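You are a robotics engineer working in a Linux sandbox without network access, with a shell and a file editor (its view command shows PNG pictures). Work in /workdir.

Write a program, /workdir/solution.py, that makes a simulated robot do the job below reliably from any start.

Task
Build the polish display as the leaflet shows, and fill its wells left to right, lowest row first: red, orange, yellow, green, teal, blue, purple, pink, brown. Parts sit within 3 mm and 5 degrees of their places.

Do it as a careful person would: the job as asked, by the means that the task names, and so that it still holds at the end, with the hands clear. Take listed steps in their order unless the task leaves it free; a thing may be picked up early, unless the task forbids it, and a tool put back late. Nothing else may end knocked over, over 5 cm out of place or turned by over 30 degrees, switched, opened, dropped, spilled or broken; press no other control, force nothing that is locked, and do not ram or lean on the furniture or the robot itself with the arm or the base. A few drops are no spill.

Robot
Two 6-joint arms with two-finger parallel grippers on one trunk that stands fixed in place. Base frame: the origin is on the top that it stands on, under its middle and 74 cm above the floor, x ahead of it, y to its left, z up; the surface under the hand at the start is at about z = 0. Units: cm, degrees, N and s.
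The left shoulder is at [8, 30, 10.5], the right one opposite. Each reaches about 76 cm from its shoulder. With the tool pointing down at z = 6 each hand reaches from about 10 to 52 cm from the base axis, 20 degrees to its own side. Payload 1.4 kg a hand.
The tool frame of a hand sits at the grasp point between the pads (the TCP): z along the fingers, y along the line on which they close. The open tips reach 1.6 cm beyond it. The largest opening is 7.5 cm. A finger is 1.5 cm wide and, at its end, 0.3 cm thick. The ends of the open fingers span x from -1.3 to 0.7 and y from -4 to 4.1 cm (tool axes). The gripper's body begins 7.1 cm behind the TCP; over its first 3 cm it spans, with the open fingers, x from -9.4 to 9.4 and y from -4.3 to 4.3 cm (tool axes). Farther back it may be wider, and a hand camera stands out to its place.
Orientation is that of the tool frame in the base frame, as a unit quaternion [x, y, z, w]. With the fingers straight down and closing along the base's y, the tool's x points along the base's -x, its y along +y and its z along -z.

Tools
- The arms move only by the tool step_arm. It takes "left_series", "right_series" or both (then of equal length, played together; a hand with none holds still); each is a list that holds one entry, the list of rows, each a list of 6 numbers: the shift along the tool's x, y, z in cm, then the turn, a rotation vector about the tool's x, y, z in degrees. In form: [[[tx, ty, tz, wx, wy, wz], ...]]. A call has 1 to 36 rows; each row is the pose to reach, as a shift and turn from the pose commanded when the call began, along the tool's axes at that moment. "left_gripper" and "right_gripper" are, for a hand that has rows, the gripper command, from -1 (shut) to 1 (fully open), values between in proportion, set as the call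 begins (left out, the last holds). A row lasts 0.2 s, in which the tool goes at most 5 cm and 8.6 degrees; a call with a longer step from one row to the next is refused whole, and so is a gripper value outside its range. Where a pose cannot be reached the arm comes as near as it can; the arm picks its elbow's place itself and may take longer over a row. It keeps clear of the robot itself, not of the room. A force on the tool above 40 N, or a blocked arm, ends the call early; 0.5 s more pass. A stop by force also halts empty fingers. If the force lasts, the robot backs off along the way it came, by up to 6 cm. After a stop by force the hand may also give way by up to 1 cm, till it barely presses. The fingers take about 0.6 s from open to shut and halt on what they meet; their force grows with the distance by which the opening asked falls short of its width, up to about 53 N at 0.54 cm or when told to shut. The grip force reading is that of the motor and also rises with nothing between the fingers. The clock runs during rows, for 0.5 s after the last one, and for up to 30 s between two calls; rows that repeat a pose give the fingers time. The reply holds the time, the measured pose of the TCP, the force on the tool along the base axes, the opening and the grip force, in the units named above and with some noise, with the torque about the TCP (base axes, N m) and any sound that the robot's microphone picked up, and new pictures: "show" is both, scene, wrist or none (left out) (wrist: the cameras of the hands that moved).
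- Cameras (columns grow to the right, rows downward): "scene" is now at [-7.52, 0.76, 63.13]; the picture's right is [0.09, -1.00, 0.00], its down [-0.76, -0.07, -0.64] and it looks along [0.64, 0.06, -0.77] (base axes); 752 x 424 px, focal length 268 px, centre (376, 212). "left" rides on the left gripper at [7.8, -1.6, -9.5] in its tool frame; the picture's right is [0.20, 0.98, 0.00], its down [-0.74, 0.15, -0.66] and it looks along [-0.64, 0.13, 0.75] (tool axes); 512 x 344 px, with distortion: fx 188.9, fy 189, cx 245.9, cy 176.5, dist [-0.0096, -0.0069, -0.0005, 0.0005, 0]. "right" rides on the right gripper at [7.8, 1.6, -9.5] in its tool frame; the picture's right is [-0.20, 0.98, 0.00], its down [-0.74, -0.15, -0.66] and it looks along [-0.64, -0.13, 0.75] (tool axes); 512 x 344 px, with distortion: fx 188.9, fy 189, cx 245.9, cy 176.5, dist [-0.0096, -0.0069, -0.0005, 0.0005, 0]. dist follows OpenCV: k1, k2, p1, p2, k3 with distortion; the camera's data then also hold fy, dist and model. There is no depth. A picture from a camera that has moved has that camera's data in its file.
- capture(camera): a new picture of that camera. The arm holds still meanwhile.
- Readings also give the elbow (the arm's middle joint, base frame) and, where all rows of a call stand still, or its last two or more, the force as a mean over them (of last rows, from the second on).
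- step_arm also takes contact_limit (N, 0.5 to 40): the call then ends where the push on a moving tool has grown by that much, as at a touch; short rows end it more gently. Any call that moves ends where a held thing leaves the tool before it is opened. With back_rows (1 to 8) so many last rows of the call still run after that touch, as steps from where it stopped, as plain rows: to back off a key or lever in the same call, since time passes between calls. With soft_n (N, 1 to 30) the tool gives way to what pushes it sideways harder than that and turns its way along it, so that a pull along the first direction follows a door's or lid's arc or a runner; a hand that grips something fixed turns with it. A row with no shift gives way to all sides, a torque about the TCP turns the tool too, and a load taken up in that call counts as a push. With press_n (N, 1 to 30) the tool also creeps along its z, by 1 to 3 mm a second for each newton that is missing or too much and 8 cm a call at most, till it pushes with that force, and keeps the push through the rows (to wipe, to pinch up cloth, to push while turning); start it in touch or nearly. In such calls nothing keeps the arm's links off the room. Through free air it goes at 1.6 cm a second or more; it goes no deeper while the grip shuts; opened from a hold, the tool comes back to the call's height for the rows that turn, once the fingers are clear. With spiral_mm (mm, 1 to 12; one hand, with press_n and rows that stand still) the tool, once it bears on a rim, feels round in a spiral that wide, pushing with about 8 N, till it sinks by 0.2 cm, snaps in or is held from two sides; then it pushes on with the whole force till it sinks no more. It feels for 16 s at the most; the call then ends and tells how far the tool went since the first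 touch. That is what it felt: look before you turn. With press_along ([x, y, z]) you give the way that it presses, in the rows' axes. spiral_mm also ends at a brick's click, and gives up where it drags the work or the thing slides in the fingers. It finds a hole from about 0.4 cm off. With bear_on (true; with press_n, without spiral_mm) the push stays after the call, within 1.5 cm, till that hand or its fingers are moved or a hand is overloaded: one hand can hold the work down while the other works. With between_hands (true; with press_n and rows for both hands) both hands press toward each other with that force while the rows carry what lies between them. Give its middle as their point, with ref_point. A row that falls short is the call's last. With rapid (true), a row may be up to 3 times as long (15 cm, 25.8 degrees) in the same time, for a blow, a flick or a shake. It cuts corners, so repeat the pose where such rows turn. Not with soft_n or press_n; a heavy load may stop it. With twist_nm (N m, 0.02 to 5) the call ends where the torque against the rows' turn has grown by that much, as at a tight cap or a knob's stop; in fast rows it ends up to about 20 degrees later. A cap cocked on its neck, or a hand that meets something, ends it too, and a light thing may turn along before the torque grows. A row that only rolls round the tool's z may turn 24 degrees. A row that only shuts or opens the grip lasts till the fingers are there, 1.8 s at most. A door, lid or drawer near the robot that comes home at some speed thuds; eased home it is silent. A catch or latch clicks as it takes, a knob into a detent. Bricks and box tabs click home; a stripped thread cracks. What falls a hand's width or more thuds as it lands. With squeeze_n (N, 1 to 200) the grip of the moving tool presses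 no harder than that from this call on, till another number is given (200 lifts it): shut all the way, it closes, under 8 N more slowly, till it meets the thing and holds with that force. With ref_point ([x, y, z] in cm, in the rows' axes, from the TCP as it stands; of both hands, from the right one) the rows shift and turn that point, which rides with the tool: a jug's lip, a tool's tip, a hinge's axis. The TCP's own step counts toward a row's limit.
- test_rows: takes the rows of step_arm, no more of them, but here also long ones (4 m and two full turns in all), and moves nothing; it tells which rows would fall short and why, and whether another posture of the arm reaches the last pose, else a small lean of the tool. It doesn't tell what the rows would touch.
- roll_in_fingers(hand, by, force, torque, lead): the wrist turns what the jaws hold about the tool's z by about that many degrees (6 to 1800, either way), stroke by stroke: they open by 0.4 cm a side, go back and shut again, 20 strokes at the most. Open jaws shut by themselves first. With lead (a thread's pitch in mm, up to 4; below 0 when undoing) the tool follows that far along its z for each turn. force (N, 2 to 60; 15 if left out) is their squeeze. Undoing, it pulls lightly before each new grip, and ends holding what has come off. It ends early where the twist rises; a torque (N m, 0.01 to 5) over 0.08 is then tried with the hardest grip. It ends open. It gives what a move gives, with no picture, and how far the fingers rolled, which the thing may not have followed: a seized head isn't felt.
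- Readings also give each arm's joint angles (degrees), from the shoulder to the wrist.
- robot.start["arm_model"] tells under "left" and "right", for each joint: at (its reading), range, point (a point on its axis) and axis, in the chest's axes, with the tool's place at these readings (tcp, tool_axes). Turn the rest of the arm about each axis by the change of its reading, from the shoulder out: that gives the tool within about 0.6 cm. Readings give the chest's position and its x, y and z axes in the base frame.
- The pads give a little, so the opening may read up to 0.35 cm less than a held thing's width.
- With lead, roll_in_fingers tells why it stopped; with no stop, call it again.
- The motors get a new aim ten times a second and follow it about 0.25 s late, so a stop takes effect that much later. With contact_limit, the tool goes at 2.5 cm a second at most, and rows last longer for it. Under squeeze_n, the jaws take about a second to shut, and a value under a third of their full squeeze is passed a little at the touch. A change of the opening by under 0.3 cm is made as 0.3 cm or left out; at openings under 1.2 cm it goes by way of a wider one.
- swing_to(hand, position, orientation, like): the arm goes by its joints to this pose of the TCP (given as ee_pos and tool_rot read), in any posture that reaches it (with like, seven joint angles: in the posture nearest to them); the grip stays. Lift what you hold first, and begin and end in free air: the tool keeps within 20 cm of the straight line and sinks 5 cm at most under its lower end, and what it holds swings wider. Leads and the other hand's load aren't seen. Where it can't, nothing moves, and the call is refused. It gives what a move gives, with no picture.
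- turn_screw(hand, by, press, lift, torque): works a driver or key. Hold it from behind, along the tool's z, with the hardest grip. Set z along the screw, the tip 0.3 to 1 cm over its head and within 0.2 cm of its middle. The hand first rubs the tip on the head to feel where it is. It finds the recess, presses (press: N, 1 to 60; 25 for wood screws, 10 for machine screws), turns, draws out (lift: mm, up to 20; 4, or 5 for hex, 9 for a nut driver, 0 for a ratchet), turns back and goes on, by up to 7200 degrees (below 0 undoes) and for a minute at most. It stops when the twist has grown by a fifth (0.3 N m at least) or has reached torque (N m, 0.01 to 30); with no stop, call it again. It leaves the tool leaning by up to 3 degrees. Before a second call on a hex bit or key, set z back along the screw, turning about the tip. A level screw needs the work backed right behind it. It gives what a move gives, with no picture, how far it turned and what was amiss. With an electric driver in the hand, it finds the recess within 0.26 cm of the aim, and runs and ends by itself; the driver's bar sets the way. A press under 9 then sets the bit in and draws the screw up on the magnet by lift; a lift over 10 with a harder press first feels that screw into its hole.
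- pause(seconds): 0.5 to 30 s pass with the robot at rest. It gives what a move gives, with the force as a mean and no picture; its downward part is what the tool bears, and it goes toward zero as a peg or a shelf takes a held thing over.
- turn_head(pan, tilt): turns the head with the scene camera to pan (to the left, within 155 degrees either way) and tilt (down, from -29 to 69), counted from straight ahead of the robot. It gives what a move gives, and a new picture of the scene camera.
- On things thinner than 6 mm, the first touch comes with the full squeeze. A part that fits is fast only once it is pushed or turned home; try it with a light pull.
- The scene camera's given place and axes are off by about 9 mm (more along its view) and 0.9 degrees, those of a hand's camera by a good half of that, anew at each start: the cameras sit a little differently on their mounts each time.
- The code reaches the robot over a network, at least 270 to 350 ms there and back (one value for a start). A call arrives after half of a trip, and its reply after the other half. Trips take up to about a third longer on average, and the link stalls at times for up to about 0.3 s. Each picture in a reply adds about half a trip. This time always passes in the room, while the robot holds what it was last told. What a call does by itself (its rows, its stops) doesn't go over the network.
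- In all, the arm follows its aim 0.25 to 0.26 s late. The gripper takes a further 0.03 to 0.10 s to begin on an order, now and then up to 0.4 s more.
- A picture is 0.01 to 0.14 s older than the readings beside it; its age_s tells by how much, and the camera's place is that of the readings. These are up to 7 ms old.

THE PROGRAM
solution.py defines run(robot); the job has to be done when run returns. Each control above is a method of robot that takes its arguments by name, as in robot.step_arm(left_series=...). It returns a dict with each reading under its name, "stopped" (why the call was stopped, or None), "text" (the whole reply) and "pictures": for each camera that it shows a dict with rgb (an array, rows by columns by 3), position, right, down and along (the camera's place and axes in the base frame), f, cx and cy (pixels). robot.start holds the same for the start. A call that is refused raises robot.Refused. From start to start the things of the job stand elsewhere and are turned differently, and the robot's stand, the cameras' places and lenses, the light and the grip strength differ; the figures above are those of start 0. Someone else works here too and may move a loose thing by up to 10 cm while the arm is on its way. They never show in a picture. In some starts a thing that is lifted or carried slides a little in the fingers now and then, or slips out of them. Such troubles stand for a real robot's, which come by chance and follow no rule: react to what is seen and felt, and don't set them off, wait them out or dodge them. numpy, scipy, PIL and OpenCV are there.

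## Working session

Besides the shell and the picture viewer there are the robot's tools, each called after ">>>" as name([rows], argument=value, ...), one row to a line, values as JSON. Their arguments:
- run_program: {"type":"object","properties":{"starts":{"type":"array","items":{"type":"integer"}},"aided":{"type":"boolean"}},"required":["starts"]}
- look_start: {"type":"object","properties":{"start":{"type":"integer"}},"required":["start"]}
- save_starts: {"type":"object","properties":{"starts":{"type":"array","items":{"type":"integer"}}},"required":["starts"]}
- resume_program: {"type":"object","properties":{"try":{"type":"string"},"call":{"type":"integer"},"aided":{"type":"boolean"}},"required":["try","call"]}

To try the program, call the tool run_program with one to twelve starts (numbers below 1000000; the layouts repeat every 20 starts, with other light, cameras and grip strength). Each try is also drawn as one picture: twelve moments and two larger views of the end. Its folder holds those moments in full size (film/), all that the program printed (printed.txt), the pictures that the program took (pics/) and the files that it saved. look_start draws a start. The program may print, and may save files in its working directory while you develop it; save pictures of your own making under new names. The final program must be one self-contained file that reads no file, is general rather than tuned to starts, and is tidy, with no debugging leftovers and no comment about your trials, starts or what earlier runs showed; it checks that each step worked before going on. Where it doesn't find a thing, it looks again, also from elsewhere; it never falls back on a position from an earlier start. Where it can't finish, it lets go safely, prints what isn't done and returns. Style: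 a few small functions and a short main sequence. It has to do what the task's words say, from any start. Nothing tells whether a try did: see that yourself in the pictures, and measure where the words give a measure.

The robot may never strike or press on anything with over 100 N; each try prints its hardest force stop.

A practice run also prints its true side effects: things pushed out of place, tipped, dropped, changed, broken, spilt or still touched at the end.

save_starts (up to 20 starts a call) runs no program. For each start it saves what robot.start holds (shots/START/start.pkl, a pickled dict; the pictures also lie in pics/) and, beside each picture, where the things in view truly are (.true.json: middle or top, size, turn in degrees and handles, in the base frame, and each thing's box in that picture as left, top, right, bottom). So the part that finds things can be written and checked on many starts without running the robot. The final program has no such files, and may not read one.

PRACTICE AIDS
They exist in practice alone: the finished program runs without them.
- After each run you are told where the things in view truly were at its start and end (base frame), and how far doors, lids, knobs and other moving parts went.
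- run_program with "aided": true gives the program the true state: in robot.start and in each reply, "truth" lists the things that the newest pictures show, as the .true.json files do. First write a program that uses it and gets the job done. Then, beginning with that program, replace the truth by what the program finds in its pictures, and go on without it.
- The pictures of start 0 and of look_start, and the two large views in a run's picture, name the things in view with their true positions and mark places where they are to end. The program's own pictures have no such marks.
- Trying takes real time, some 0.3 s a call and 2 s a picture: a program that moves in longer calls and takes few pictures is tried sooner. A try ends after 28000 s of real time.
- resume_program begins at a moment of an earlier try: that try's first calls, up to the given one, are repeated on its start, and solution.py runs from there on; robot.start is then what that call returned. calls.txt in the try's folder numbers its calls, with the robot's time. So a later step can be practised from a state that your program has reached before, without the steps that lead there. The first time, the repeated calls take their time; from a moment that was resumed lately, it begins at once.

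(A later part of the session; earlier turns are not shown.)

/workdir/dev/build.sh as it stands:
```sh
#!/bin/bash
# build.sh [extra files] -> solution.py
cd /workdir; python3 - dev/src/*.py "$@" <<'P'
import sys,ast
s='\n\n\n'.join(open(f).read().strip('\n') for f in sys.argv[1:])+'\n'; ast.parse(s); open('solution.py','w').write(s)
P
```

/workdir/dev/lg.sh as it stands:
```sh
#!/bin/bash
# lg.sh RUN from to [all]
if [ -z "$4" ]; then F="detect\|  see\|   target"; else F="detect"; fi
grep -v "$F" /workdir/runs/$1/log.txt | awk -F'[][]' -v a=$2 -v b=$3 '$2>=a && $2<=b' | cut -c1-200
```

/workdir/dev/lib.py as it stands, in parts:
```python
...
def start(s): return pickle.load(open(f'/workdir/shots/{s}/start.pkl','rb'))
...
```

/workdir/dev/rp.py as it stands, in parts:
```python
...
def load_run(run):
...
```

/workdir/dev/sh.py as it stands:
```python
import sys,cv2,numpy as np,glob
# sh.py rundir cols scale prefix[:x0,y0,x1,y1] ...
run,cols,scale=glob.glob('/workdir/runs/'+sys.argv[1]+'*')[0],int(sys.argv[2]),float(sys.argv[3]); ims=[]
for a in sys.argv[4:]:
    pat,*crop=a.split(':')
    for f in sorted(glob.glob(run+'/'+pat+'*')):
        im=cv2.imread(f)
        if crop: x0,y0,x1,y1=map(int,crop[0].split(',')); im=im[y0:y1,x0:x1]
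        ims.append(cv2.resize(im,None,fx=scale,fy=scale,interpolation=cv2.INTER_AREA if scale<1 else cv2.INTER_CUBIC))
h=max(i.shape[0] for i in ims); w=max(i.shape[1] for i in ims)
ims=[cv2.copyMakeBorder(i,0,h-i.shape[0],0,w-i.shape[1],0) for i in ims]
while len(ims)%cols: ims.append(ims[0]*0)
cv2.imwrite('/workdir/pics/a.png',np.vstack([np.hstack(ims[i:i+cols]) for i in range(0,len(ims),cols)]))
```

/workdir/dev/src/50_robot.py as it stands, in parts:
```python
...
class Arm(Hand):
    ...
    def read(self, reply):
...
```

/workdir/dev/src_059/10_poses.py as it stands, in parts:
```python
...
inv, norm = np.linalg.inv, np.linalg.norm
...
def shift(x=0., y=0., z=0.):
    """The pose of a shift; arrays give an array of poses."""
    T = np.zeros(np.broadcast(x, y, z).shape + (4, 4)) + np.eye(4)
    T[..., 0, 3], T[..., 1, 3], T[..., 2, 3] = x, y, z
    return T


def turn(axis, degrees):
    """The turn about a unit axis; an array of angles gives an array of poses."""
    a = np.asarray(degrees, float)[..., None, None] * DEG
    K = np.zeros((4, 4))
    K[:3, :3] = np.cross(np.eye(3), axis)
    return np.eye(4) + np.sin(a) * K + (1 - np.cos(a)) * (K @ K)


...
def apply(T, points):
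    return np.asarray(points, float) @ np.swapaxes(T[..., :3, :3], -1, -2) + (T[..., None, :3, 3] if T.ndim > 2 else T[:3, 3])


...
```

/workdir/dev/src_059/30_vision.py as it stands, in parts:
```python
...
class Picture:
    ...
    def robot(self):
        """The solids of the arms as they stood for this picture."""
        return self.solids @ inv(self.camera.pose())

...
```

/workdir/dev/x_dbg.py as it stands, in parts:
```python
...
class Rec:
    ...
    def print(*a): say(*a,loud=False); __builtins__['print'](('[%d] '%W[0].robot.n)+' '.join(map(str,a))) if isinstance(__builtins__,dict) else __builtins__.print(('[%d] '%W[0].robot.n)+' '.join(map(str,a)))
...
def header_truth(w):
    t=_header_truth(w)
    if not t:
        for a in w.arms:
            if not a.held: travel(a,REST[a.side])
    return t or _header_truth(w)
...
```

>>> run_program(starts=[162,166,170,174], aided=true)

```text
start 162: the program ran to its end; ended at 1501 s after 524 calls; force stops 0; side effects: none; picture: runs/061_start162/film.png
truly, at the start (base frame, cm): marble display foot middle [38.4, 5.7, 0.9], turned -88.0 degrees; stepped side panel middle [37.3, 44.0, 11.0], turned -90.0 degrees; stepped side panel middle [37.3, 38.6, 11.0], turned -90.0 degrees; white display shelf middle [39.4, 21.3, 1.6], turned 179.0 degrees; square red gel bottle middle [54.9, -40.5, 1.3], turned 143.0 degrees; square orange gel bottle middle [32.1, -35.4, 4.0], turned -90.0 degrees; square yellow gel bottle middle [50.0, -27.7, 4.0], turned -92.0 degrees; white display shelf middle [37.3, -15.0, 1.6], turned 0.0 degrees; square green gel bottle middle [42.5, -35.4, 4.0], turned -90.0 degrees; square teal gel bottle middle [18.1, -17.2, 3.2], turned -27.0 degrees; square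 blue gel bottle middle [42.5, -29.2, 4.0], turned -90.0 degrees; white display shelf middle [37.3, -22.2, 1.6], turned 0.0 degrees; square purple gel bottle middle [37.3, -35.4, 4.0], turned -90.0 degrees; square pink gel bottle middle [32.1, -29.2, 4.0], turned -90.0 degrees; square brown gel bottle middle [25.8, -41.0, 3.2], turned 58.0 degrees; gold front rail middle [37.3, 29.0, 1.7], turned 0.0 degrees
truly, at the end (base frame, cm): marble display foot middle [38.4, 5.7, 0.9], turned -88.0 degrees; stepped side panel middle [38.7, -3.1, 10.6], turned -88.0 degrees; stepped side panel middle [38.1, 14.5, 10.6], turned -88.0 degrees; white display shelf middle [43.5, 5.9, 11.8], turned 92.0 degrees; square red gel bottle middle [33.3, 10.7, 7.8], turned 93.0 degrees; square orange gel bottle middle [33.5, 5.5, 7.8], turned 2.0 degrees; square yellow gel bottle middle [33.7, 0.3, 7.8], turned -88.0 degrees; white display shelf middle [38.5, 5.7, 8.3], turned 92.0 degrees; square green gel bottle middle [38.3, 10.9, 11.3], turned 2.0 degrees; square teal gel bottle middle [38.5, 5.7, 11.3], turned 94.0 degrees; square blue gel bottle middle [38.7, 0.5, 11.3], turned -87.0 degrees; white display shelf middle [33.5, 5.5, 4.8], turned 92.0 degrees; square purple gel bottle middle [43.3, 11.1, 14.8], turned 2.0 degrees; square pink gel bottle middle [43.5, 5.9, 14.8], turned -88.0 degrees; square brown gel bottle middle [43.7, 0.7, 14.8], turned 93.0 degrees; gold front rail middle [30.0, 5.4, 3.5], turned -88.0 degrees
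[205] Trying again: the red bottle is not where it was.
[219] Trying again: the yellow bottle has to make way for the red bottle.
[353] Trying again: the green bottle does not sit right.
[524] The display is built and filled.
[524] seated 16 misses 3 clock 1500.5 real 812 MB 503

start 166: the program ran to its end; ended at 1505 s after 488 calls; force stops 0; side effects: none; picture: runs/061_start166/film.png
truly, at the start (base frame, cm): marble display foot middle [31.2, 10.0, 0.9], turned -89.0 degrees; stepped side panel middle [27.3, 48.6, 11.0], turned -84.0 degrees; stepped side panel middle [27.9, 43.2, 11.0], turned -84.0 degrees; white display shelf middle [29.4, 28.1, 1.6], turned 6.0 degrees; square red gel bottle middle [30.5, -24.2, 4.0], turned -89.0 degrees; square orange gel bottle middle [25.4, -30.5, 4.0], turned -89.0 degrees; square yellow gel bottle middle [48.4, -17.7, 1.3], turned 39.0 degrees; white display shelf middle [29.0, -9.2, 1.6], turned -169.0 degrees; square green gel bottle middle [46.7, -33.5, 3.2], turned 37.0 degrees; square teal gel bottle middle [17.9, -16.8, 4.0], turned 8.0 degrees; square blue gel bottle middle [38.8, -30.1, 4.0], turned 58.0 degrees; white display shelf middle [30.4, -17.2, 1.6], turned 1.0 degrees; square purple gel bottle middle [30.6, -30.4, 4.0], turned -89.0 degrees; square pink gel bottle middle [25.3, -24.3, 4.0], turned -89.0 degrees; gold front rail middle [38.9, 34.5, 1.7], turned 0.0 degrees; pink header sign middle [28.4, 38.3, 2.6], turned 6.0 degrees
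truly, at the end (base frame, cm): marble display foot middle [31.2, 10.0, 0.9], turned -89.0 degrees; stepped side panel middle [31.3, 1.2, 10.6], turned -89.0 degrees; stepped side panel middle [31.0, 18.8, 10.6], turned -89.0 degrees; white display shelf middle [36.3, 10.1, 11.8], turned -89.0 degrees; square red gel bottle middle [26.2, 15.1, 7.8], turned 1.0 degrees; square orange gel bottle middle [26.3, 9.9, 7.8], turned 1.0 degrees; square yellow gel bottle middle [26.3, 4.7, 7.8], turned 90.0 degrees; white display shelf middle [31.3, 10.0, 8.3], turned -89.0 degrees; square green gel bottle middle [31.2, 15.2, 11.3], turned 91.0 degrees; square teal gel bottle middle [31.3, 10.0, 11.3], turned 92.0 degrees; square blue gel bottle middle [31.4, 4.8, 11.3], turned 92.0 degrees; white display shelf middle [26.3, 9.9, 4.8], turned 91.0 degrees; square purple gel bottle middle [36.2, 15.3, 14.8], turned 2.0 degrees; square pink gel bottle middle [36.3, 10.1, 14.8], turned 1.0 degrees; square brown gel bottle middle [36.3, 4.9, 14.8], turned 1.0 degrees; gold front rail middle [22.7, 9.8, 3.5], turned -89.0 degrees
[71] Trying again: the side panel is stuck.
[488] The display is built and filled.
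[488] seated 16 misses 1 clock 1505.1 real 841 MB 452

start 170: the program ran to its end; ended at 1393 s after 473 calls; force stops 0; side effects: none; picture: runs/061_start170/film.png
truly, at the start (base frame, cm): marble display foot middle [37.9, 22.7, 0.9], turned -80.0 degrees; stepped side panel middle [36.7, 63.3, 11.0], turned -91.0 degrees; stepped side panel middle [36.7, 57.9, 11.0], turned -91.0 degrees; white display shelf middle [36.5, 42.7, 1.6], turned -1.0 degrees; square red gel bottle middle [41.5, -9.9, 4.0], turned -134.0 degrees; square orange gel bottle middle [32.1, -15.4, 4.0], turned -90.0 degrees; square yellow gel bottle middle [49.9, -22.8, 1.3], turned 12.0 degrees; white display shelf middle [37.3, 5.0, 1.6], turned 0.0 degrees; square green gel bottle middle [55.4, -11.2, 1.2], turned -45.0 degrees; square teal gel bottle middle [16.6, 0.2, 3.2], turned -148.0 degrees; square blue gel bottle middle [39.0, -17.6, 4.0], turned -106.0 degrees; white display shelf middle [37.3, -2.2, 1.6], turned 0.0 degrees; square purple gel bottle middle [44.3, -18.1, 4.0], turned 140.0 degrees; square pink gel bottle middle [32.1, -9.2, 4.0], turned -90.0 degrees; square brown gel bottle middle [7.1, -7.2, 3.2], turned 58.0 degrees; gold front rail middle [29.6, 47.8, 1.7], turned -5.0 degrees
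truly, at the end (base frame, cm): marble display foot middle [37.9, 22.7, 0.9], turned -80.0 degrees; stepped side panel middle [39.4, 14.0, 10.6], turned -80.0 degrees; stepped side panel middle [36.4, 31.3, 10.6], turned -80.0 degrees; white display shelf middle [43.0, 23.5, 11.8], turned -80.0 degrees; square red gel bottle middle [32.3, 26.9, 7.8], turned -80.0 degrees; square orange gel bottle middle [33.1, 21.8, 7.8], turned 10.0 degrees; square yellow gel bottle middle [34.0, 16.7, 7.8], turned 100.0 degrees; white display shelf middle [38.1, 22.7, 8.3], turned -80.0 degrees; square green gel bottle middle [37.2, 27.8, 11.3], turned -80.0 degrees; square teal gel bottle middle [38.1, 22.6, 11.3], turned -79.0 degrees; square blue gel bottle middle [39.0, 17.5, 11.3], turned -80.0 degrees; white display shelf middle [33.1, 21.8, 4.8], turned -80.0 degrees; square purple gel bottle middle [42.1, 28.6, 14.8], turned -170.0 degrees; square pink gel bottle middle [43.0, 23.5, 14.8], turned 10.0 degrees; square brown gel bottle middle [43.9, 18.4, 14.8], turned -170.0 degrees; gold front rail middle [29.6, 21.2, 3.5], turned -80.0 degrees
[473] The display is built and filled.
[473] seated 16 misses 0 clock 1392.4 real 746 MB 451

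start 174: the program ran to its end; ended at 1341 s after 467 calls; force stops 0; side effects: none; picture: runs/061_start174/film.png
truly, at the start (base frame, cm): marble display foot middle [36.0, 12.4, 0.9], turned -87.0 degrees; stepped side panel middle [35.3, 53.1, 11.0], turned -89.0 degrees; stepped side panel middle [35.5, 47.7, 11.0], turned -89.0 degrees; white display shelf middle [35.8, 32.5, 1.6], turned 1.0 degrees; square red gel bottle middle [37.3, -19.2, 4.0], turned -90.0 degrees; square orange gel bottle middle [35.8, -26.4, 4.0], turned -146.0 degrees; square yellow gel bottle middle [47.7, -19.2, 4.0], turned -90.0 degrees; white display shelf middle [37.3, -5.0, 1.6], turned 0.0 degrees; square green gel bottle middle [42.5, -25.4, 4.0], turned -90.0 degrees; square teal gel bottle middle [14.7, -21.6, 3.2], turned -162.0 degrees; square blue gel bottle middle [49.9, -27.2, 4.0], turned -45.0 degrees; white display shelf middle [37.3, -12.2, 1.6], turned 0.0 degrees; square purple gel bottle middle [56.7, -12.8, 1.3], turned -113.0 degrees; square pink gel bottle middle [23.7, -31.4, 1.3], turned 79.0 degrees; square brown gel bottle middle [20.5, -22.4, 3.2], turned 37.0 degrees; gold front rail middle [35.7, 38.1, 1.7], turned 1.0 degrees
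truly, at the end (base frame, cm): marble display foot middle [36.0, 12.4, 0.9], turned -87.0 degrees; stepped side panel middle [36.4, 3.6, 10.6], turned -87.0 degrees; stepped side panel middle [35.6, 21.2, 10.6], turned -87.0 degrees; white display shelf middle [41.2, 12.6, 11.8], turned -87.0 degrees; square red gel bottle middle [30.9, 17.4, 7.8], turned 3.0 degrees; square orange gel bottle middle [31.2, 12.2, 7.8], turned -88.0 degrees; square yellow gel bottle middle [31.4, 7.0, 7.8], turned 3.0 degrees; white display shelf middle [36.1, 12.4, 8.3], turned 92.0 degrees; square green gel bottle middle [35.9, 17.6, 11.3], turned 3.0 degrees; square teal gel bottle middle [36.1, 12.4, 11.3], turned -86.0 degrees; square blue gel bottle middle [36.4, 7.2, 11.3], turned 3.0 degrees; white display shelf middle [31.1, 12.2, 4.8], turned 92.0 degrees; square purple gel bottle middle [41.0, 17.8, 14.8], turned 2.0 degrees; square pink gel bottle middle [41.1, 12.7, 14.8], turned 3.0 degrees; square brown gel bottle middle [41.4, 7.4, 14.8], turned 93.0 degrees; gold front rail middle [27.6, 12.0, 3.5], turned -87.0 degrees
[467] The display is built and filled.
[467] seated 16 misses 0 clock 1340.3 real 712 MB 430
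```

```bash
cd /workdir; for d in runs/061_* runs/059_*; do grep -i "header" $d/log.txt | grep -i "T\[" | tail -1 | cut -c1-170; done; dev/lg.sh 061_start162 195 222 | cut -c1-190;  dev/lg.sh 061_start162 335 375 | cut -c1-190; grep -n "header_truth" dev/x_dbg.py | cut -c1-250
```

```text
[197]   -> misfit [0.09 0.35 1.85] [   0.06    0.03    0.3     2.85    0.37 -179.71] T[30.0, 5.4, 3.8] y-88 t1 d[ 0.11 -0.07  0.01] t1 0s
[200]   -> misfit [0.03 0.04 0.1 ] [-0.02  0.01  0.02 -0.09 -0.03 -0.02] T[30.0, 5.4, 3.5] y-88 t0 d[ 0.06 -0.1   0.03] t0 0s
[200]   -> confirm OK 1s
[200]   -> plan_pick right 2.6/105@(-1.5,0.0,1.1) 2s
[200] close_in right red bottle 2.6/105@(-1.5,0.0,1.1)
[205]   !! close_in the red bottle is not where it was
[205] Trying again: the red bottle is not where it was.
[205] search
[211]   -> plan_pick None 2s
[211]   -> plan_pick right 2.6/120@(-1.3,0.0,0.7) 2s
[211]   -> plan_pick right 2.6/30@(0.6,0.0,3.4) 2s
[211] close_in right yellow bottle 2.6/30@(0.6,0.0,3.4)
[218]   -> close_in w 2.51 err [-0.05  0.07  0.03 -0.12  0.15 -0.15] T[50.0, -27.5, 4.0] y-91 t0 d[ 0.11 -0.36 -0.23] t0 8s
[219] Trying again: the yellow bottle has to make way for the red bottle.
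[219] put_down right
[344]   -> misfit [0.69 0.07 6.  ] [ 0.12  0.51 -0.07  4.4  -2.49 -3.23] T[38.1, 11.1, 11.4] y1 t6 d[ 0.31 -0.07 -0.2 ] t5 0s
[347]   -> misfit [ 0.15  0.7  11.18] [-0.08  0.01  0.39  4.95 -9.93  1.39] T[37.7, 10.2, 11.7] y1 t15 d[ 0.12  0.26 -0.09] t10 0s
[349]   -> misfit [ 0.11  0.76 11.88] [ -0.07  -0.01   0.42   5.87 -10.33  -0.12] T[37.7, 10.2, 11.7] y1 t15 d[ 0.11  0.21 -0.07] t11 0s
[353]   -> misfit [ 0.16  0.75 11.72] [ -0.04   0.04   0.41   5.8  -10.17   0.46] T[37.7, 10.7, 11.6] y2 t11 d[ 0.14 -0.24  0.02] t11 0s
[353]   !! confirm the green bottle does not sit right
[353]   !! insert the green bottle does not sit right
[353] Trying again: the green bottle does not sit right.
[353]   -> plan_pick left 2.6/30@(-0.6,0.0,3.4) 1s
[353] close_in left green bottle 2.6/30@(-0.6,0.0,3.4)
[362]   -> close_in w 2.48 err [-0.04  0.02 -0.05 -0.39 -0.15 -0.09] T[37.7, 10.7, 11.6] y2 t11 d[ 0.14 -0.16 -0.03] t10 9s
[364] insert left green bottle
[372]   -> misfit [ 0.19 -0.16  1.1 ] [ 0.11  0.01 -0.18  0.94  0.27 -0.51] T[38.2, 10.9, 11.3] y2 t1 d[ 0.36 -0.17 -0.2 ] t1 0s
[375]   -> misfit [ 0.04 -0.01  0.07] [ 0.02 -0.   -0.02  0.02  0.06  0.01] T[38.3, 10.9, 11.3] y2 t0 d[ 0.15 -0.13 -0.04] t0 0s
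[375]   -> confirm OK 1s
[375]   -> plan_pick left 2.6/30@(-0.6,0.0,3.4) 1s
[375] close_in left teal bottle 2.6/30@(-0.6,0.0,3.4)
124:def header_truth(w):
125:    t=_header_truth(w)
129:    return t or _header_truth(w)
130:def _header_truth(w):
```

```bash
cd /workdir; sed -n 95,160p dev/x_dbg.py | cut -c1-220; tail -4 runs/061_start162/log.txt | cut -c1-200
```

```text
def enc(x):
    w=W[0]
    for i,o in enumerate(objs(w)):
        if o is x: return ('@obj',i)
    for n,k in KINDS.items():
        if x is k: return ('@kind',n)
        if x is k.shape: return ('@shape',n)
    if isinstance(x,Picture): return None
    if isinstance(x,dict): return {a:enc(b) for a,b in x.items() if a not in ('pictures','blocks')}
    if isinstance(x,(list,tuple)): return type(x)(enc(b) for b in x)
    return x.copy() if isinstance(x,(np.ndarray,np.void)) else x
def snapshot(): w=W[0]; EV.append(('snap',w.robot.n,[enc(vars(o)) if o is not w.robot else None for o in objs(w)]))
def spy(cls,name):
    f=getattr(cls,name)
    def g(self,*a,**k):
        if not DEPTH[0] and W[0] and W[0].things and not W[0].surveying:
            EV.append((name,W[0].robot.n,enc(self),() if name=='take' else enc(a),enc(k),[t.seat for t in W[0].things]))
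        DEPTH[0]+=1
        try: return f(self,*a,**k)
        finally: DEPTH[0]-=1
    setattr(cls,name,g)
for c,names in ((World,'take observe lose'),(Arm,'hold align release shake'),(Frame,'loosen reset attach')):
    for n in names.split(): spy(c,n)
_search=search
def search(world):
    say('search'); DEPTH[0]+=1
    try: _search(world)
    finally: DEPTH[0]-=1; snapshot()
def save(): W[0].robot.f.flush(); pickle.dump(EV,open('events.pkl','wb'))
def header_truth(w):
    t=_header_truth(w)
    if not t:
        for a in w.arms:
            if not a.held: travel(a,REST[a.side])
    return t or _header_truth(w)
def _header_truth(w):
    h=w.things[-1]; d=h.middle()-w.neck.place[:3,3]; f=w.__dict__.get('f_') or w.robot.robot.turn_head(pan=0,tilt=10)['pictures']['scene']['f']; w.f_=f
    r=w.robot.robot.turn_head(pan=float(np.degrees(np.arctan2(d[1],d[0]))),tilt=float(np.degrees(np.arctan2(-d[2],norm(d[:2]))-np.arctan(212/f))+4.5))
    return [t for t in r.get('truth',[]) if 'header' in t['name']]
[522]   -> misfit [0.08 0.07 0.17] [0.05 0.   0.06 0.06 0.05 0.15] - 0s
[522]   -> confirm OK 1s
[524] The display is built and filled.
[524] seated 16 misses 3 clock 1500.5 real 812 MB 503
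```

```bash
cd /workdir; grep -n "seated %\|seated" dev/x_dbg.py | cut -c1-260; grep -n "^def run" -A10 dev/x_dbg.py | cut -c1-240; grep -n "STEPS" -B1 -A3 dev/src/20_shapes.py | cut -c1-200 | head -30
```

```text
88:            print('seated',sum(t.seat is not None for t in W[0].things),'misses',sum(t.misses for t in W[0].things),'clock',W[0].robot.last.get('clock'),'real %.0f'%(time.time()-T0),'MB',__import__('resource').getrusage(0).ru_maxrss//1024)
84-# The steps of a panel from front to back: their ends and height, and the middle, length and top of the tab on each.
85:STEPS = ((-9.2, -7.4, 2.1, -8.4, .8, 3.4), (-7.4, -2.4, 3.5, -4.9, 2., 4.8), (-2.4, 2.6, 7., .1, 2., 8.3),
86-         (2.6, 7.6, 10.5, 5.1, 2., 11.8), (7.6, 9.2, 18.8, 8.4, .8, 20.1))
87:PANEL_BOXES = [b for front, back, height, x, length, top in STEPS for b in (
88-    box((front, back), .8, (0, height)), box((x - length / 2, x + length / 2), .8, (height, top)))]
89-BOTTLE_BODY, BOTTLE_CAP = box(2.6, 2.6, (0, BOTTLE_SHOULDER)), box(1.4, 1.4, (BOTTLE_SHOULDER, 6.4))
90-BOTTLE_CORE = skin([box(1.6, 1.6, (.6, 2.8))])
```

```bash
cd /workdir; sed -n 78,92p dev/x_dbg.py | cut -c1-200
```

```text
    wrap('misfit',None,lambda r,world,thing,seat:'%s %s %s'%(np.round(r,2),st(inv(seat)@inv(world.foot.pose())@thing.pose()),tru(thing)))
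    wrap('plan_pick',None,lambda r,*a:r and r[0].name+' '+gname(r[1]))
    wrap('hand_over',lambda giver,joints,grip:'%s %s'%(giver.name,joints.round(0)))
    wrap('hole_darkness',None,lambda r,*a:r); wrap('find_underside',lambda arm:arm.held.name)
    wrap('confirm',None,lambda r,*a:'OK'); wrap('put_down',lambda arm:arm.name)
    def print(*a): say(*a,loud=False); __builtins__['print'](('[%d] '%W[0].robot.n)+' '.join(map(str,a))) if isinstance(__builtins__,dict) else __builtins__.print(('[%d] '%W[0].robot.n)+' '.join(map(s
    _run=run
    def run(robot):
        try: _run(robot)
        finally:
            print('seated',sum(t.seat is not None for t in W[0].things),'misses',sum(t.misses for t in W[0].things),'clock',W[0].robot.last.get('clock'),'real %.0f'%(time.time()-T0),'MB',__import__('r
            if KEEP: save()
# ---- event script for offline replay of the estimator
import io
EV=[]; DEPTH=[0]
```

```bash
cd /workdir; python3 - <<'E'
s=open('dev/x_dbg.py').read()
s=s.replace("""        try: _run(robot)
        finally:
""","""        try:
            _run(robot); w=W[0]; f=[t for t in w.robot.robot.start.get('truth',[]) if 'foot' in t['name']]
            for h in header_truth(w) if f else []:
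                f=f[0]; print('HEADER off',(apply(inv(shift(*f['centre'][:2])@turn(Z,f['yaw']+90)),h['centre'])-(8.4,0,21.1)).round(2),(h['yaw']-f['yaw']+90)%180-90,h['tilt'])
        finally:
""")
open('dev/x_dbg.py','w').write(s)
E
dev/build.sh dev/x_dbg.py
```

```text
(no output)
```

>>> run_program(starts=[163,167,172,179], aided=true)

```text
start 163: the program ran to its end; ended at 1463 s after 480 calls; force stops 0; side effects: none; picture: runs/062_start163/film.png
truly, at the start (base frame, cm): marble display foot middle [38.8, 16.1, 0.9], turned -96.0 degrees; stepped side panel middle [34.9, 54.0, 11.0], turned -91.0 degrees; stepped side panel middle [34.8, 48.6, 11.0], turned -91.0 degrees; white display shelf middle [34.6, 33.4, 1.6], turned -1.0 degrees; square red gel bottle middle [35.9, -15.2, 4.0], turned -86.0 degrees; square orange gel bottle middle [31.1, -21.7, 4.0], turned -86.0 degrees; square yellow gel bottle middle [51.7, -14.0, 3.2], turned 88.0 degrees; white display shelf middle [35.0, -1.0, 1.6], turned 4.0 degrees; square green gel bottle middle [45.0, -21.7, 4.0], turned 162.0 degrees; square teal gel bottle middle [24.8, -24.8, 4.0], turned -23.0 degrees; square blue gel bottle middle [41.1, -14.9, 4.0], turned -86.0 degrees; white display shelf middle [35.5, -8.2, 1.6], turned 4.0 degrees; square purple gel bottle middle [34.3, -28.4, 1.3], turned -14.0 degrees; square pink gel bottle middle [30.7, -15.5, 4.0], turned -86.0 degrees; square brown gel bottle middle [12.8, -9.8, 3.2], turned -11.0 degrees; gold front rail middle [34.7, 39.0, 1.7], turned -1.0 degrees
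truly, at the end (base frame, cm): marble display foot middle [38.8, 16.1, 0.9], turned -96.0 degrees; stepped side panel middle [37.9, 7.3, 10.6], turned -96.0 degrees; stepped side panel middle [39.7, 24.8, 10.6], turned -96.0 degrees; white display shelf middle [43.9, 15.5, 11.8], turned -96.0 degrees; square red gel bottle middle [34.5, 21.7, 7.8], turned -6.0 degrees; white display shelf middle [38.9, 16.0, 8.3], turned -96.0 degrees; square green gel bottle middle [39.5, 21.2, 11.3], turned 175.0 degrees; square teal gel bottle middle [38.9, 16.0, 11.3], turned 84.0 degrees; square blue gel bottle middle [38.4, 10.9, 11.3], turned -6.0 degrees; white display shelf middle [33.9, 16.5, 4.8], turned 84.0 degrees; square purple gel bottle middle [44.5, 20.7, 14.8], turned 174.0 degrees; square pink gel bottle middle [44.0, 15.5, 14.8], turned -6.0 degrees; square brown gel bottle middle [43.4, 10.3, 14.8], turned 85.0 degrees; pink header sign middle [47.2, 15.2, 21.2], turned -96.0 degrees; left polish display parts board middle [34.7, 43.2, 1.3], turned -91.0 degrees
[478] The display is built and filled.
[478] HEADER off [ 0.05 -0.02  0.1 ] 0.0 0
[478] seated 16 misses 0 clock 1459.5 real 924 MB 458

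start 167: the program ran to its end; ended at 620 s after 177 calls; force stops 0; side effects: none; picture: runs/062_start167/film.png
truly, at the start (base frame, cm): marble display foot middle [35.5, 14.3, 0.9], turned -90.0 degrees; stepped side panel middle [34.0, 53.3, 11.0], turned -91.0 degrees; stepped side panel middle [33.9, 47.9, 11.0], turned -91.0 degrees; white display shelf middle [33.5, 32.7, 1.6], turned -1.0 degrees; square red gel bottle middle [37.3, -19.2, 4.0], turned -90.0 degrees; square orange gel bottle middle [32.1, -25.4, 4.0], turned -90.0 degrees; square yellow gel bottle middle [55.2, -28.9, 1.2], turned -89.0 degrees; white display shelf middle [36.3, -3.9, 1.6], turned -167.0 degrees; square green gel bottle middle [43.8, -26.9, 4.0], turned 70.0 degrees; square teal gel bottle middle [16.8, -14.2, 3.2], turned -61.0 degrees; square blue gel bottle middle [42.5, -19.2, 4.0], turned -90.0 degrees; white display shelf middle [37.3, -12.2, 1.6], turned 0.0 degrees; square purple gel bottle middle [37.3, -25.4, 4.0], turned -90.0 degrees; square pink gel bottle middle [32.1, -19.2, 4.0], turned -90.0 degrees; square brown gel bottle middle [9.2, -16.8, 3.2], turned 40.0 degrees; gold front rail middle [36.0, 37.6, 1.7], turned 175.0 degrees
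truly, at the end (base frame, cm): marble display foot middle [35.5, 14.3, 0.9], turned -90.0 degrees; stepped side panel middle [35.6, 23.1, 10.6], turned -90.0 degrees; white display shelf middle [33.4, 31.9, 1.6], turned -7.0 degrees; white display shelf middle [35.6, 14.3, 8.3], turned -91.0 degrees; white display shelf middle [30.6, 14.3, 4.8], turned 90.0 degrees; gold front rail middle [35.8, 34.6, 1.7], turned 173.0 degrees; pink header sign middle [33.5, 37.0, 2.5], turned -7.0 degrees; left polish display parts board middle [33.7, 42.5, 1.3], turned -91.0 degrees
[152] Trying again: the fingers met something at the shelf.
[159] Trying again: that grip no longer fits the shelf.
[159] Trying again: no grip fits the shelf.
[159] Trying again: no grip fits the shelf.
[167] Trying again: no grip fits the shelf.
[167] Trying again: no grip fits the shelf.
[167] Trying again: no grip fits the shelf.
[167] Trying again: no grip fits the shelf.
[173] Trying again: no grip fits the shelf.
[173] Giving up: no grip fits the shelf.
[175] Not in place: shelf, rail, red bottle, orange bottle, yellow bottle, green bottle, teal bottle, blue bottle, purple bottle, pink bottle, brown bottle, header.
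[175] HEADER off [-10.4  22.7 -18.6] 83.0 52
[175] seated 4 misses 10 clock 615.7 real 427 MB 501

start 172: the program ran to its end; ended at 1449 s after 500 calls; force stops 0; side effects: none; picture: runs/062_start172/film.png
truly, at the start (base frame, cm): marble display foot middle [31.1, 8.1, 0.9], turned -89.0 degrees; stepped side panel middle [30.5, 48.8, 11.0], turned -99.0 degrees; stepped side panel middle [29.7, 43.4, 11.0], turned -99.0 degrees; white display shelf middle [27.3, 28.4, 1.6], turned -9.0 degrees; square red gel bottle middle [32.3, -24.2, 4.0], turned -90.0 degrees; square orange gel bottle middle [27.8, -38.3, 1.2], turned -154.0 degrees; square yellow gel bottle middle [50.2, -17.7, 1.3], turned 64.0 degrees; white display shelf middle [32.3, -10.0, 1.6], turned 0.0 degrees; square green gel bottle middle [44.6, -27.2, 4.0], turned -12.0 degrees; square teal gel bottle middle [16.1, -13.6, 3.2], turned -44.0 degrees; square blue gel bottle middle [39.2, -23.2, 4.0], turned -33.0 degrees; white display shelf middle [32.3, -17.2, 1.6], turned 0.0 degrees; square purple gel bottle middle [46.9, -38.3, 1.2], turned -112.0 degrees; square pink gel bottle middle [27.1, -24.2, 4.0], turned -90.0 degrees; square brown gel bottle middle [14.8, -22.8, 1.2], turned 156.0 degrees; gold front rail middle [28.2, 34.0, 1.7], turned -9.0 degrees
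truly, at the end (base frame, cm): marble display foot middle [31.1, 8.1, 0.9], turned -89.0 degrees; stepped side panel middle [31.4, -0.7, 10.6], turned -89.0 degrees; stepped side panel middle [30.9, 16.9, 10.6], turned -89.0 degrees; white display shelf middle [36.3, 8.3, 11.8], turned -88.0 degrees; square yellow gel bottle middle [26.4, 2.8, 7.8], turned 91.0 degrees; white display shelf middle [31.3, 8.1, 8.3], turned 91.0 degrees; square teal gel bottle middle [31.2, 8.2, 11.3], turned 1.0 degrees; square blue gel bottle middle [31.4, 3.0, 11.3], turned 1.0 degrees; white display shelf middle [26.2, 8.0, 4.8], turned 91.0 degrees; square purple gel bottle middle [36.2, 13.5, 14.8], turned 2.0 degrees; square pink gel bottle middle [36.3, 8.2, 14.8], turned 2.0 degrees; square brown gel bottle middle [36.4, 3.1, 14.8], turned 2.0 degrees; gold front rail middle [22.7, 7.9, 3.5], turned -88.0 degrees; pink header sign middle [39.6, 8.3, 21.2], turned -88.0 degrees; right polish display parts board middle [30.9, -21.6, 0.4], turned -89.0 degrees
[411] Trying again: that grip no longer fits the brown bottle.
[422] Trying again: the fingers met something at the brown bottle.
[433] Trying again: the fingers met something at the brown bottle.
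[498] The display is built and filled.
[498] HEADER off [0.1  0.05 0.1 ] 1.0 0
[498] seated 16 misses 3 clock 1445.3 real 863 MB 436

start 179: the program ran to its end; ended at 1429 s after 505 calls; force stops 0; side effects: none; picture: runs/062_start179/film.png
truly, at the start (base frame, cm): marble display foot middle [38.0, 12.4, 0.9], turned -100.0 degrees; stepped side panel middle [36.6, 52.8, 11.0], turned -95.0 degrees; stepped side panel middle [36.1, 47.4, 11.0], turned -95.0 degrees; white display shelf middle [34.8, 32.3, 1.6], turned -5.0 degrees; square red gel bottle middle [37.3, -19.2, 4.0], turned -90.0 degrees; square orange gel bottle middle [32.1, -25.4, 4.0], turned -90.0 degrees; square yellow gel bottle middle [45.4, -20.5, 4.0], turned 136.0 degrees; white display shelf middle [37.3, -5.0, 1.6], turned 0.0 degrees; square green gel bottle middle [47.9, -26.0, 4.0], turned 104.0 degrees; square teal gel bottle middle [18.2, -18.2, 1.2], turned 140.0 degrees; square blue gel bottle middle [47.5, -12.5, 4.0], turned -95.0 degrees; white display shelf middle [32.2, -12.2, 1.6], turned 179.0 degrees; square purple gel bottle middle [36.4, -33.2, 1.2], turned -145.0 degrees; square pink gel bottle middle [32.1, -19.2, 4.0], turned -90.0 degrees; square brown gel bottle middle [15.1, -15.1, 3.2], turned -113.0 degrees; gold front rail middle [35.3, 37.9, 1.7], turned -5.0 degrees
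truly, at the end (base frame, cm): marble display foot middle [38.0, 12.4, 0.9], turned -100.0 degrees; stepped side panel middle [36.5, 3.7, 10.6], turned -100.0 degrees; stepped side panel middle [39.5, 21.1, 10.6], turned -100.0 degrees; white display shelf middle [43.1, 11.5, 11.8], turned -100.0 degrees; square red gel bottle middle [34.0, 18.4, 7.8], turned -10.0 degrees; square orange gel bottle middle [33.2, 13.3, 7.8], turned -10.0 degrees; square yellow gel bottle middle [32.3, 8.1, 7.8], turned 170.0 degrees; white display shelf middle [38.1, 12.4, 8.3], turned 80.0 degrees; square green gel bottle middle [39.0, 17.5, 11.3], turned 170.0 degrees; square teal gel bottle middle [38.1, 12.4, 11.3], turned 81.0 degrees; square blue gel bottle middle [37.2, 7.3, 11.3], turned -10.0 degrees; white display shelf middle [33.2, 13.2, 4.8], turned -100.0 degrees; square purple gel bottle middle [44.0, 16.7, 14.8], turned -99.0 degrees; square pink gel bottle middle [43.1, 11.5, 14.8], turned -10.0 degrees; square brown gel bottle middle [42.2, 6.4, 14.8], turned -10.0 degrees; gold front rail middle [29.7, 13.8, 3.5], turned -100.0 degrees
[112] Trying again: the fingers met something at the shelf.
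[500] The display is built and filled.
[502] seated 16 misses 1 clock 1427.5 real 845 MB 433
```

```bash
cd /workdir; dev/lg.sh 062_start167 138 168 all | cut -c1-210 | head -60; sed -n 140,160p runs/062_start167/calls.txt | cut -c1-200; ls runs/062_start167 | grep -E "^d1[4-6]" | tr '\n' ' '
```

```text
[140]   see left shel 0.85 side 0.76 side 0.93 foot 0.56 shel 0.91 shel 0.89 shel 0.87 shel 0.93 shel 0.92
[140]   see right shel 0.97 side 0.79 side 0.71 foot 0.78 shel 0.92 shel 0.91 shel 0.91 shel 0.93 shel 0.93
[140]    target shelf [  0.9 427. ] T[35.6, 14.3, 8.3] y-91 t0 d[-0.16  0.58 -0.08] t0
[140]   -> misfit [0.05 0.02 0.23] [-0.01  0.01 -0.02 -0.12 -0.14 -0.14] T[35.6, 14.3, 8.3] y-91 t0 d[-0.16  0.58 -0.08] t0 0s
[140]   -> confirm OK 1s
[140]   -> plan_pick None 0s
[140]   -> plan_pick None 0s
[140]   -> plan_pick None 0s
[140]   -> plan_pick None 0s
[140]   -> plan_pick None 0s
[140]   -> plan_pick None 0s
[140]   -> plan_pick left 4.2/0@(-0.0,2.6,1.9) 0s
[140] close_in left shelf 4.2/0@(-0.0,2.6,1.9)
[143]   see left shel 0.99 shel 1.00 side 0.46 side 0.88 foot 0.78 rail 0.75 head 0.97 shel 0.98
[143]    target shelf [  0.95 217.  ] T[33.4, 31.9, 1.6] y-7 t0 d[-0.44  0.57 -0.07] t0
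[145]   see left shel 0.98 shel 0.86 side 0.58 foot 0.69 rail 0.85 head 0.91 shel 0.86
[145]    target shelf [  0.83 216.  ] T[33.4, 31.9, 1.6] y-7 t0 d[-0.44  0.58 -0.1 ] t0
[146] STOP stopped in row 3 (left hand): the force on the tool changed by as much as was asked; the c
[147]   see left shel 0.98 shel 0.88 side 0.54 foot 0.68 rail 0.77 head 0.91 shel 0.74
[147]    target shelf [  0.71 215.  ] T[33.4, 31.9, 1.6] y-7 t0 d[-0.44  0.58 -0.1 ] t0
[148] STOP stopped in row 2 (left hand): the force on the tool changed by as much as was asked; the c
[149]   see left shel 1.00 shel 0.85 side 0.62 foot 0.65 rail 0.86 head 0.92 shel 0.73
[149]    target shelf [  0.7 215. ] T[33.4, 31.9, 1.6] y-7 t0 d[-0.44  0.58 -0.1 ] t0
[150] STOP stopped in row 2 (left hand): the force on the tool changed by as much as was asked; the c
[151]   see left shel 1.00 shel 0.83 side 0.59 foot 0.63 rail 0.96 head 0.91 shel 0.72 shel 0.75 shel 0.74 shel 0.74 shel 0.73
[151]    target shelf [  0.7 215. ] T[33.4, 31.9, 1.6] y-7 t0 d[-0.44  0.58 -0.1 ] t0
[152]   !! close_in the fingers met something at the shelf
[152] Trying again: the fingers met something at the shelf.
[152]   -> plan_pick None 0s
[152]   -> plan_pick None 0s
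[152]   -> plan_pick None 0s
[152]   -> plan_pick None 0s
[152]   -> plan_pick None 0s
[152]   -> plan_pick None 0s
[152]   -> plan_pick left 4.2/0@(-0.0,6.5,2.1) 1s
[152] close_in left shelf 4.2/0@(-0.0,6.5,2.1)
[154]   see left shel 0.99 shel 0.95 side 0.57 side 0.85 foot 0.80 rail 0.52 rail 0.96 rail 0.99 head 0.92 shel 0.99
[154]    target shelf [  0.95 218.  ] T[33.4, 31.9, 1.6] y-7 t0 d[-0.44  0.57 -0.11] t0
[156]   see left shel 0.98 shel 0.94 side 0.57 foot 0.56 rail 0.76 head 0.92 shel 0.93
[156]    target shelf [  0.9 218. ] T[33.4, 31.9, 1.6] y-7 t0 d[-0.44  0.57 -0.11] t0
[157] STOP stopped in row 4 (left hand): the force on the tool changed by as much as was asked; the c
[158]   see left shel 0.96 shel 0.88 side 0.51 foot 0.54 head 0.92 shel 0.88
[158]    target shelf [  0.85 196.  ] T[33.4, 31.9, 1.6] y-7 t0 d[-0.44  0.56 -0.11] t0
[159]   !! close_in that grip no longer fits the shelf
[159] Trying again: that grip no longer fits the shelf.
[159]   -> plan_pick None 0s
[159]   -> plan_pick None 0s
[159]   -> plan_pick None 0s
[159]   -> plan_pick None 0s
[159]   -> plan_pick None 0s
[159]   -> plan_pick None 0s
[159]   -> plan_pick None 0s
[159]   -> plan_pick None 0s
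[159]   -> plan_pick None 0s
[159]   -> plan_pick None 0s
[159]   -> plan_pick None 0s
[159]   -> plan_pick None 0s
[159] Trying again: no grip fits the shelf.
[159]   -> plan_pick None 0s
[159]   -> plan_pick None 0s
140 459.7 s step_arm
141 466.9 s step_arm
142 472.0 s step_arm
143 473.2 s step_arm
144 476.7 s step_arm
145 477.9 s step_arm
146 480.2 s step_arm
147 481.4 s step_arm
148 483.0 s step_arm
149 484.3 s step_arm
150 485.9 s step_arm
151 487.2 s step_arm
152 490.1 s step_arm
153 493.1 s step_arm
154 494.3 s step_arm
155 497.8 s step_arm
156 499.0 s step_arm
157 501.3 s step_arm
158 502.6 s step_arm
159 505.3 s step_arm
160 513.2 s step_arm
d140_left.jpg d140_right.jpg d143_left.jpg d145_left.jpg d147_left.jpg d149_left.jpg d151_left.jpg d154_left.jpg d156_left.jpg d158_left.jpg d164_scene.jpg d165_scene.jpg d167_left.jpg 
```

```bash
cd /workdir; python3 dev/sh.py 062_start167 2 .75 d143_left d151_left d158_left d167_left; python3 - <<'E'
exec(open('/workdir/dev/rp.py').read())
L,EV=load_run('062_start167')
last={}
for n,r in enumerate(L):
    for t in r[2].get('truth') or []:
        if any(k in t['name'] for k in ('header','rail')) or 'shelf' in t['name'] and t['centre'][1]>25 and t['centre'][2]<3:
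            v=(tuple(t['centre']),t['yaw'],t['tilt'])
            if last.get(t['name'])!=v: print(n,t['name'],v); last[t['name']]=v
E
```

```text
0 white display shelf ((33.5, 32.7, 1.6), -1.0, 0)
0 gold front rail ((36.0, 37.6, 1.7), 175.0, 0)
34 white display shelf ((33.4, 31.9, 1.6), -7.0, 0)
34 gold front rail ((35.9, 34.6, 1.7), 173.0, 0)
157 gold front rail ((35.8, 34.6, 1.7), 173.0, 0)
```

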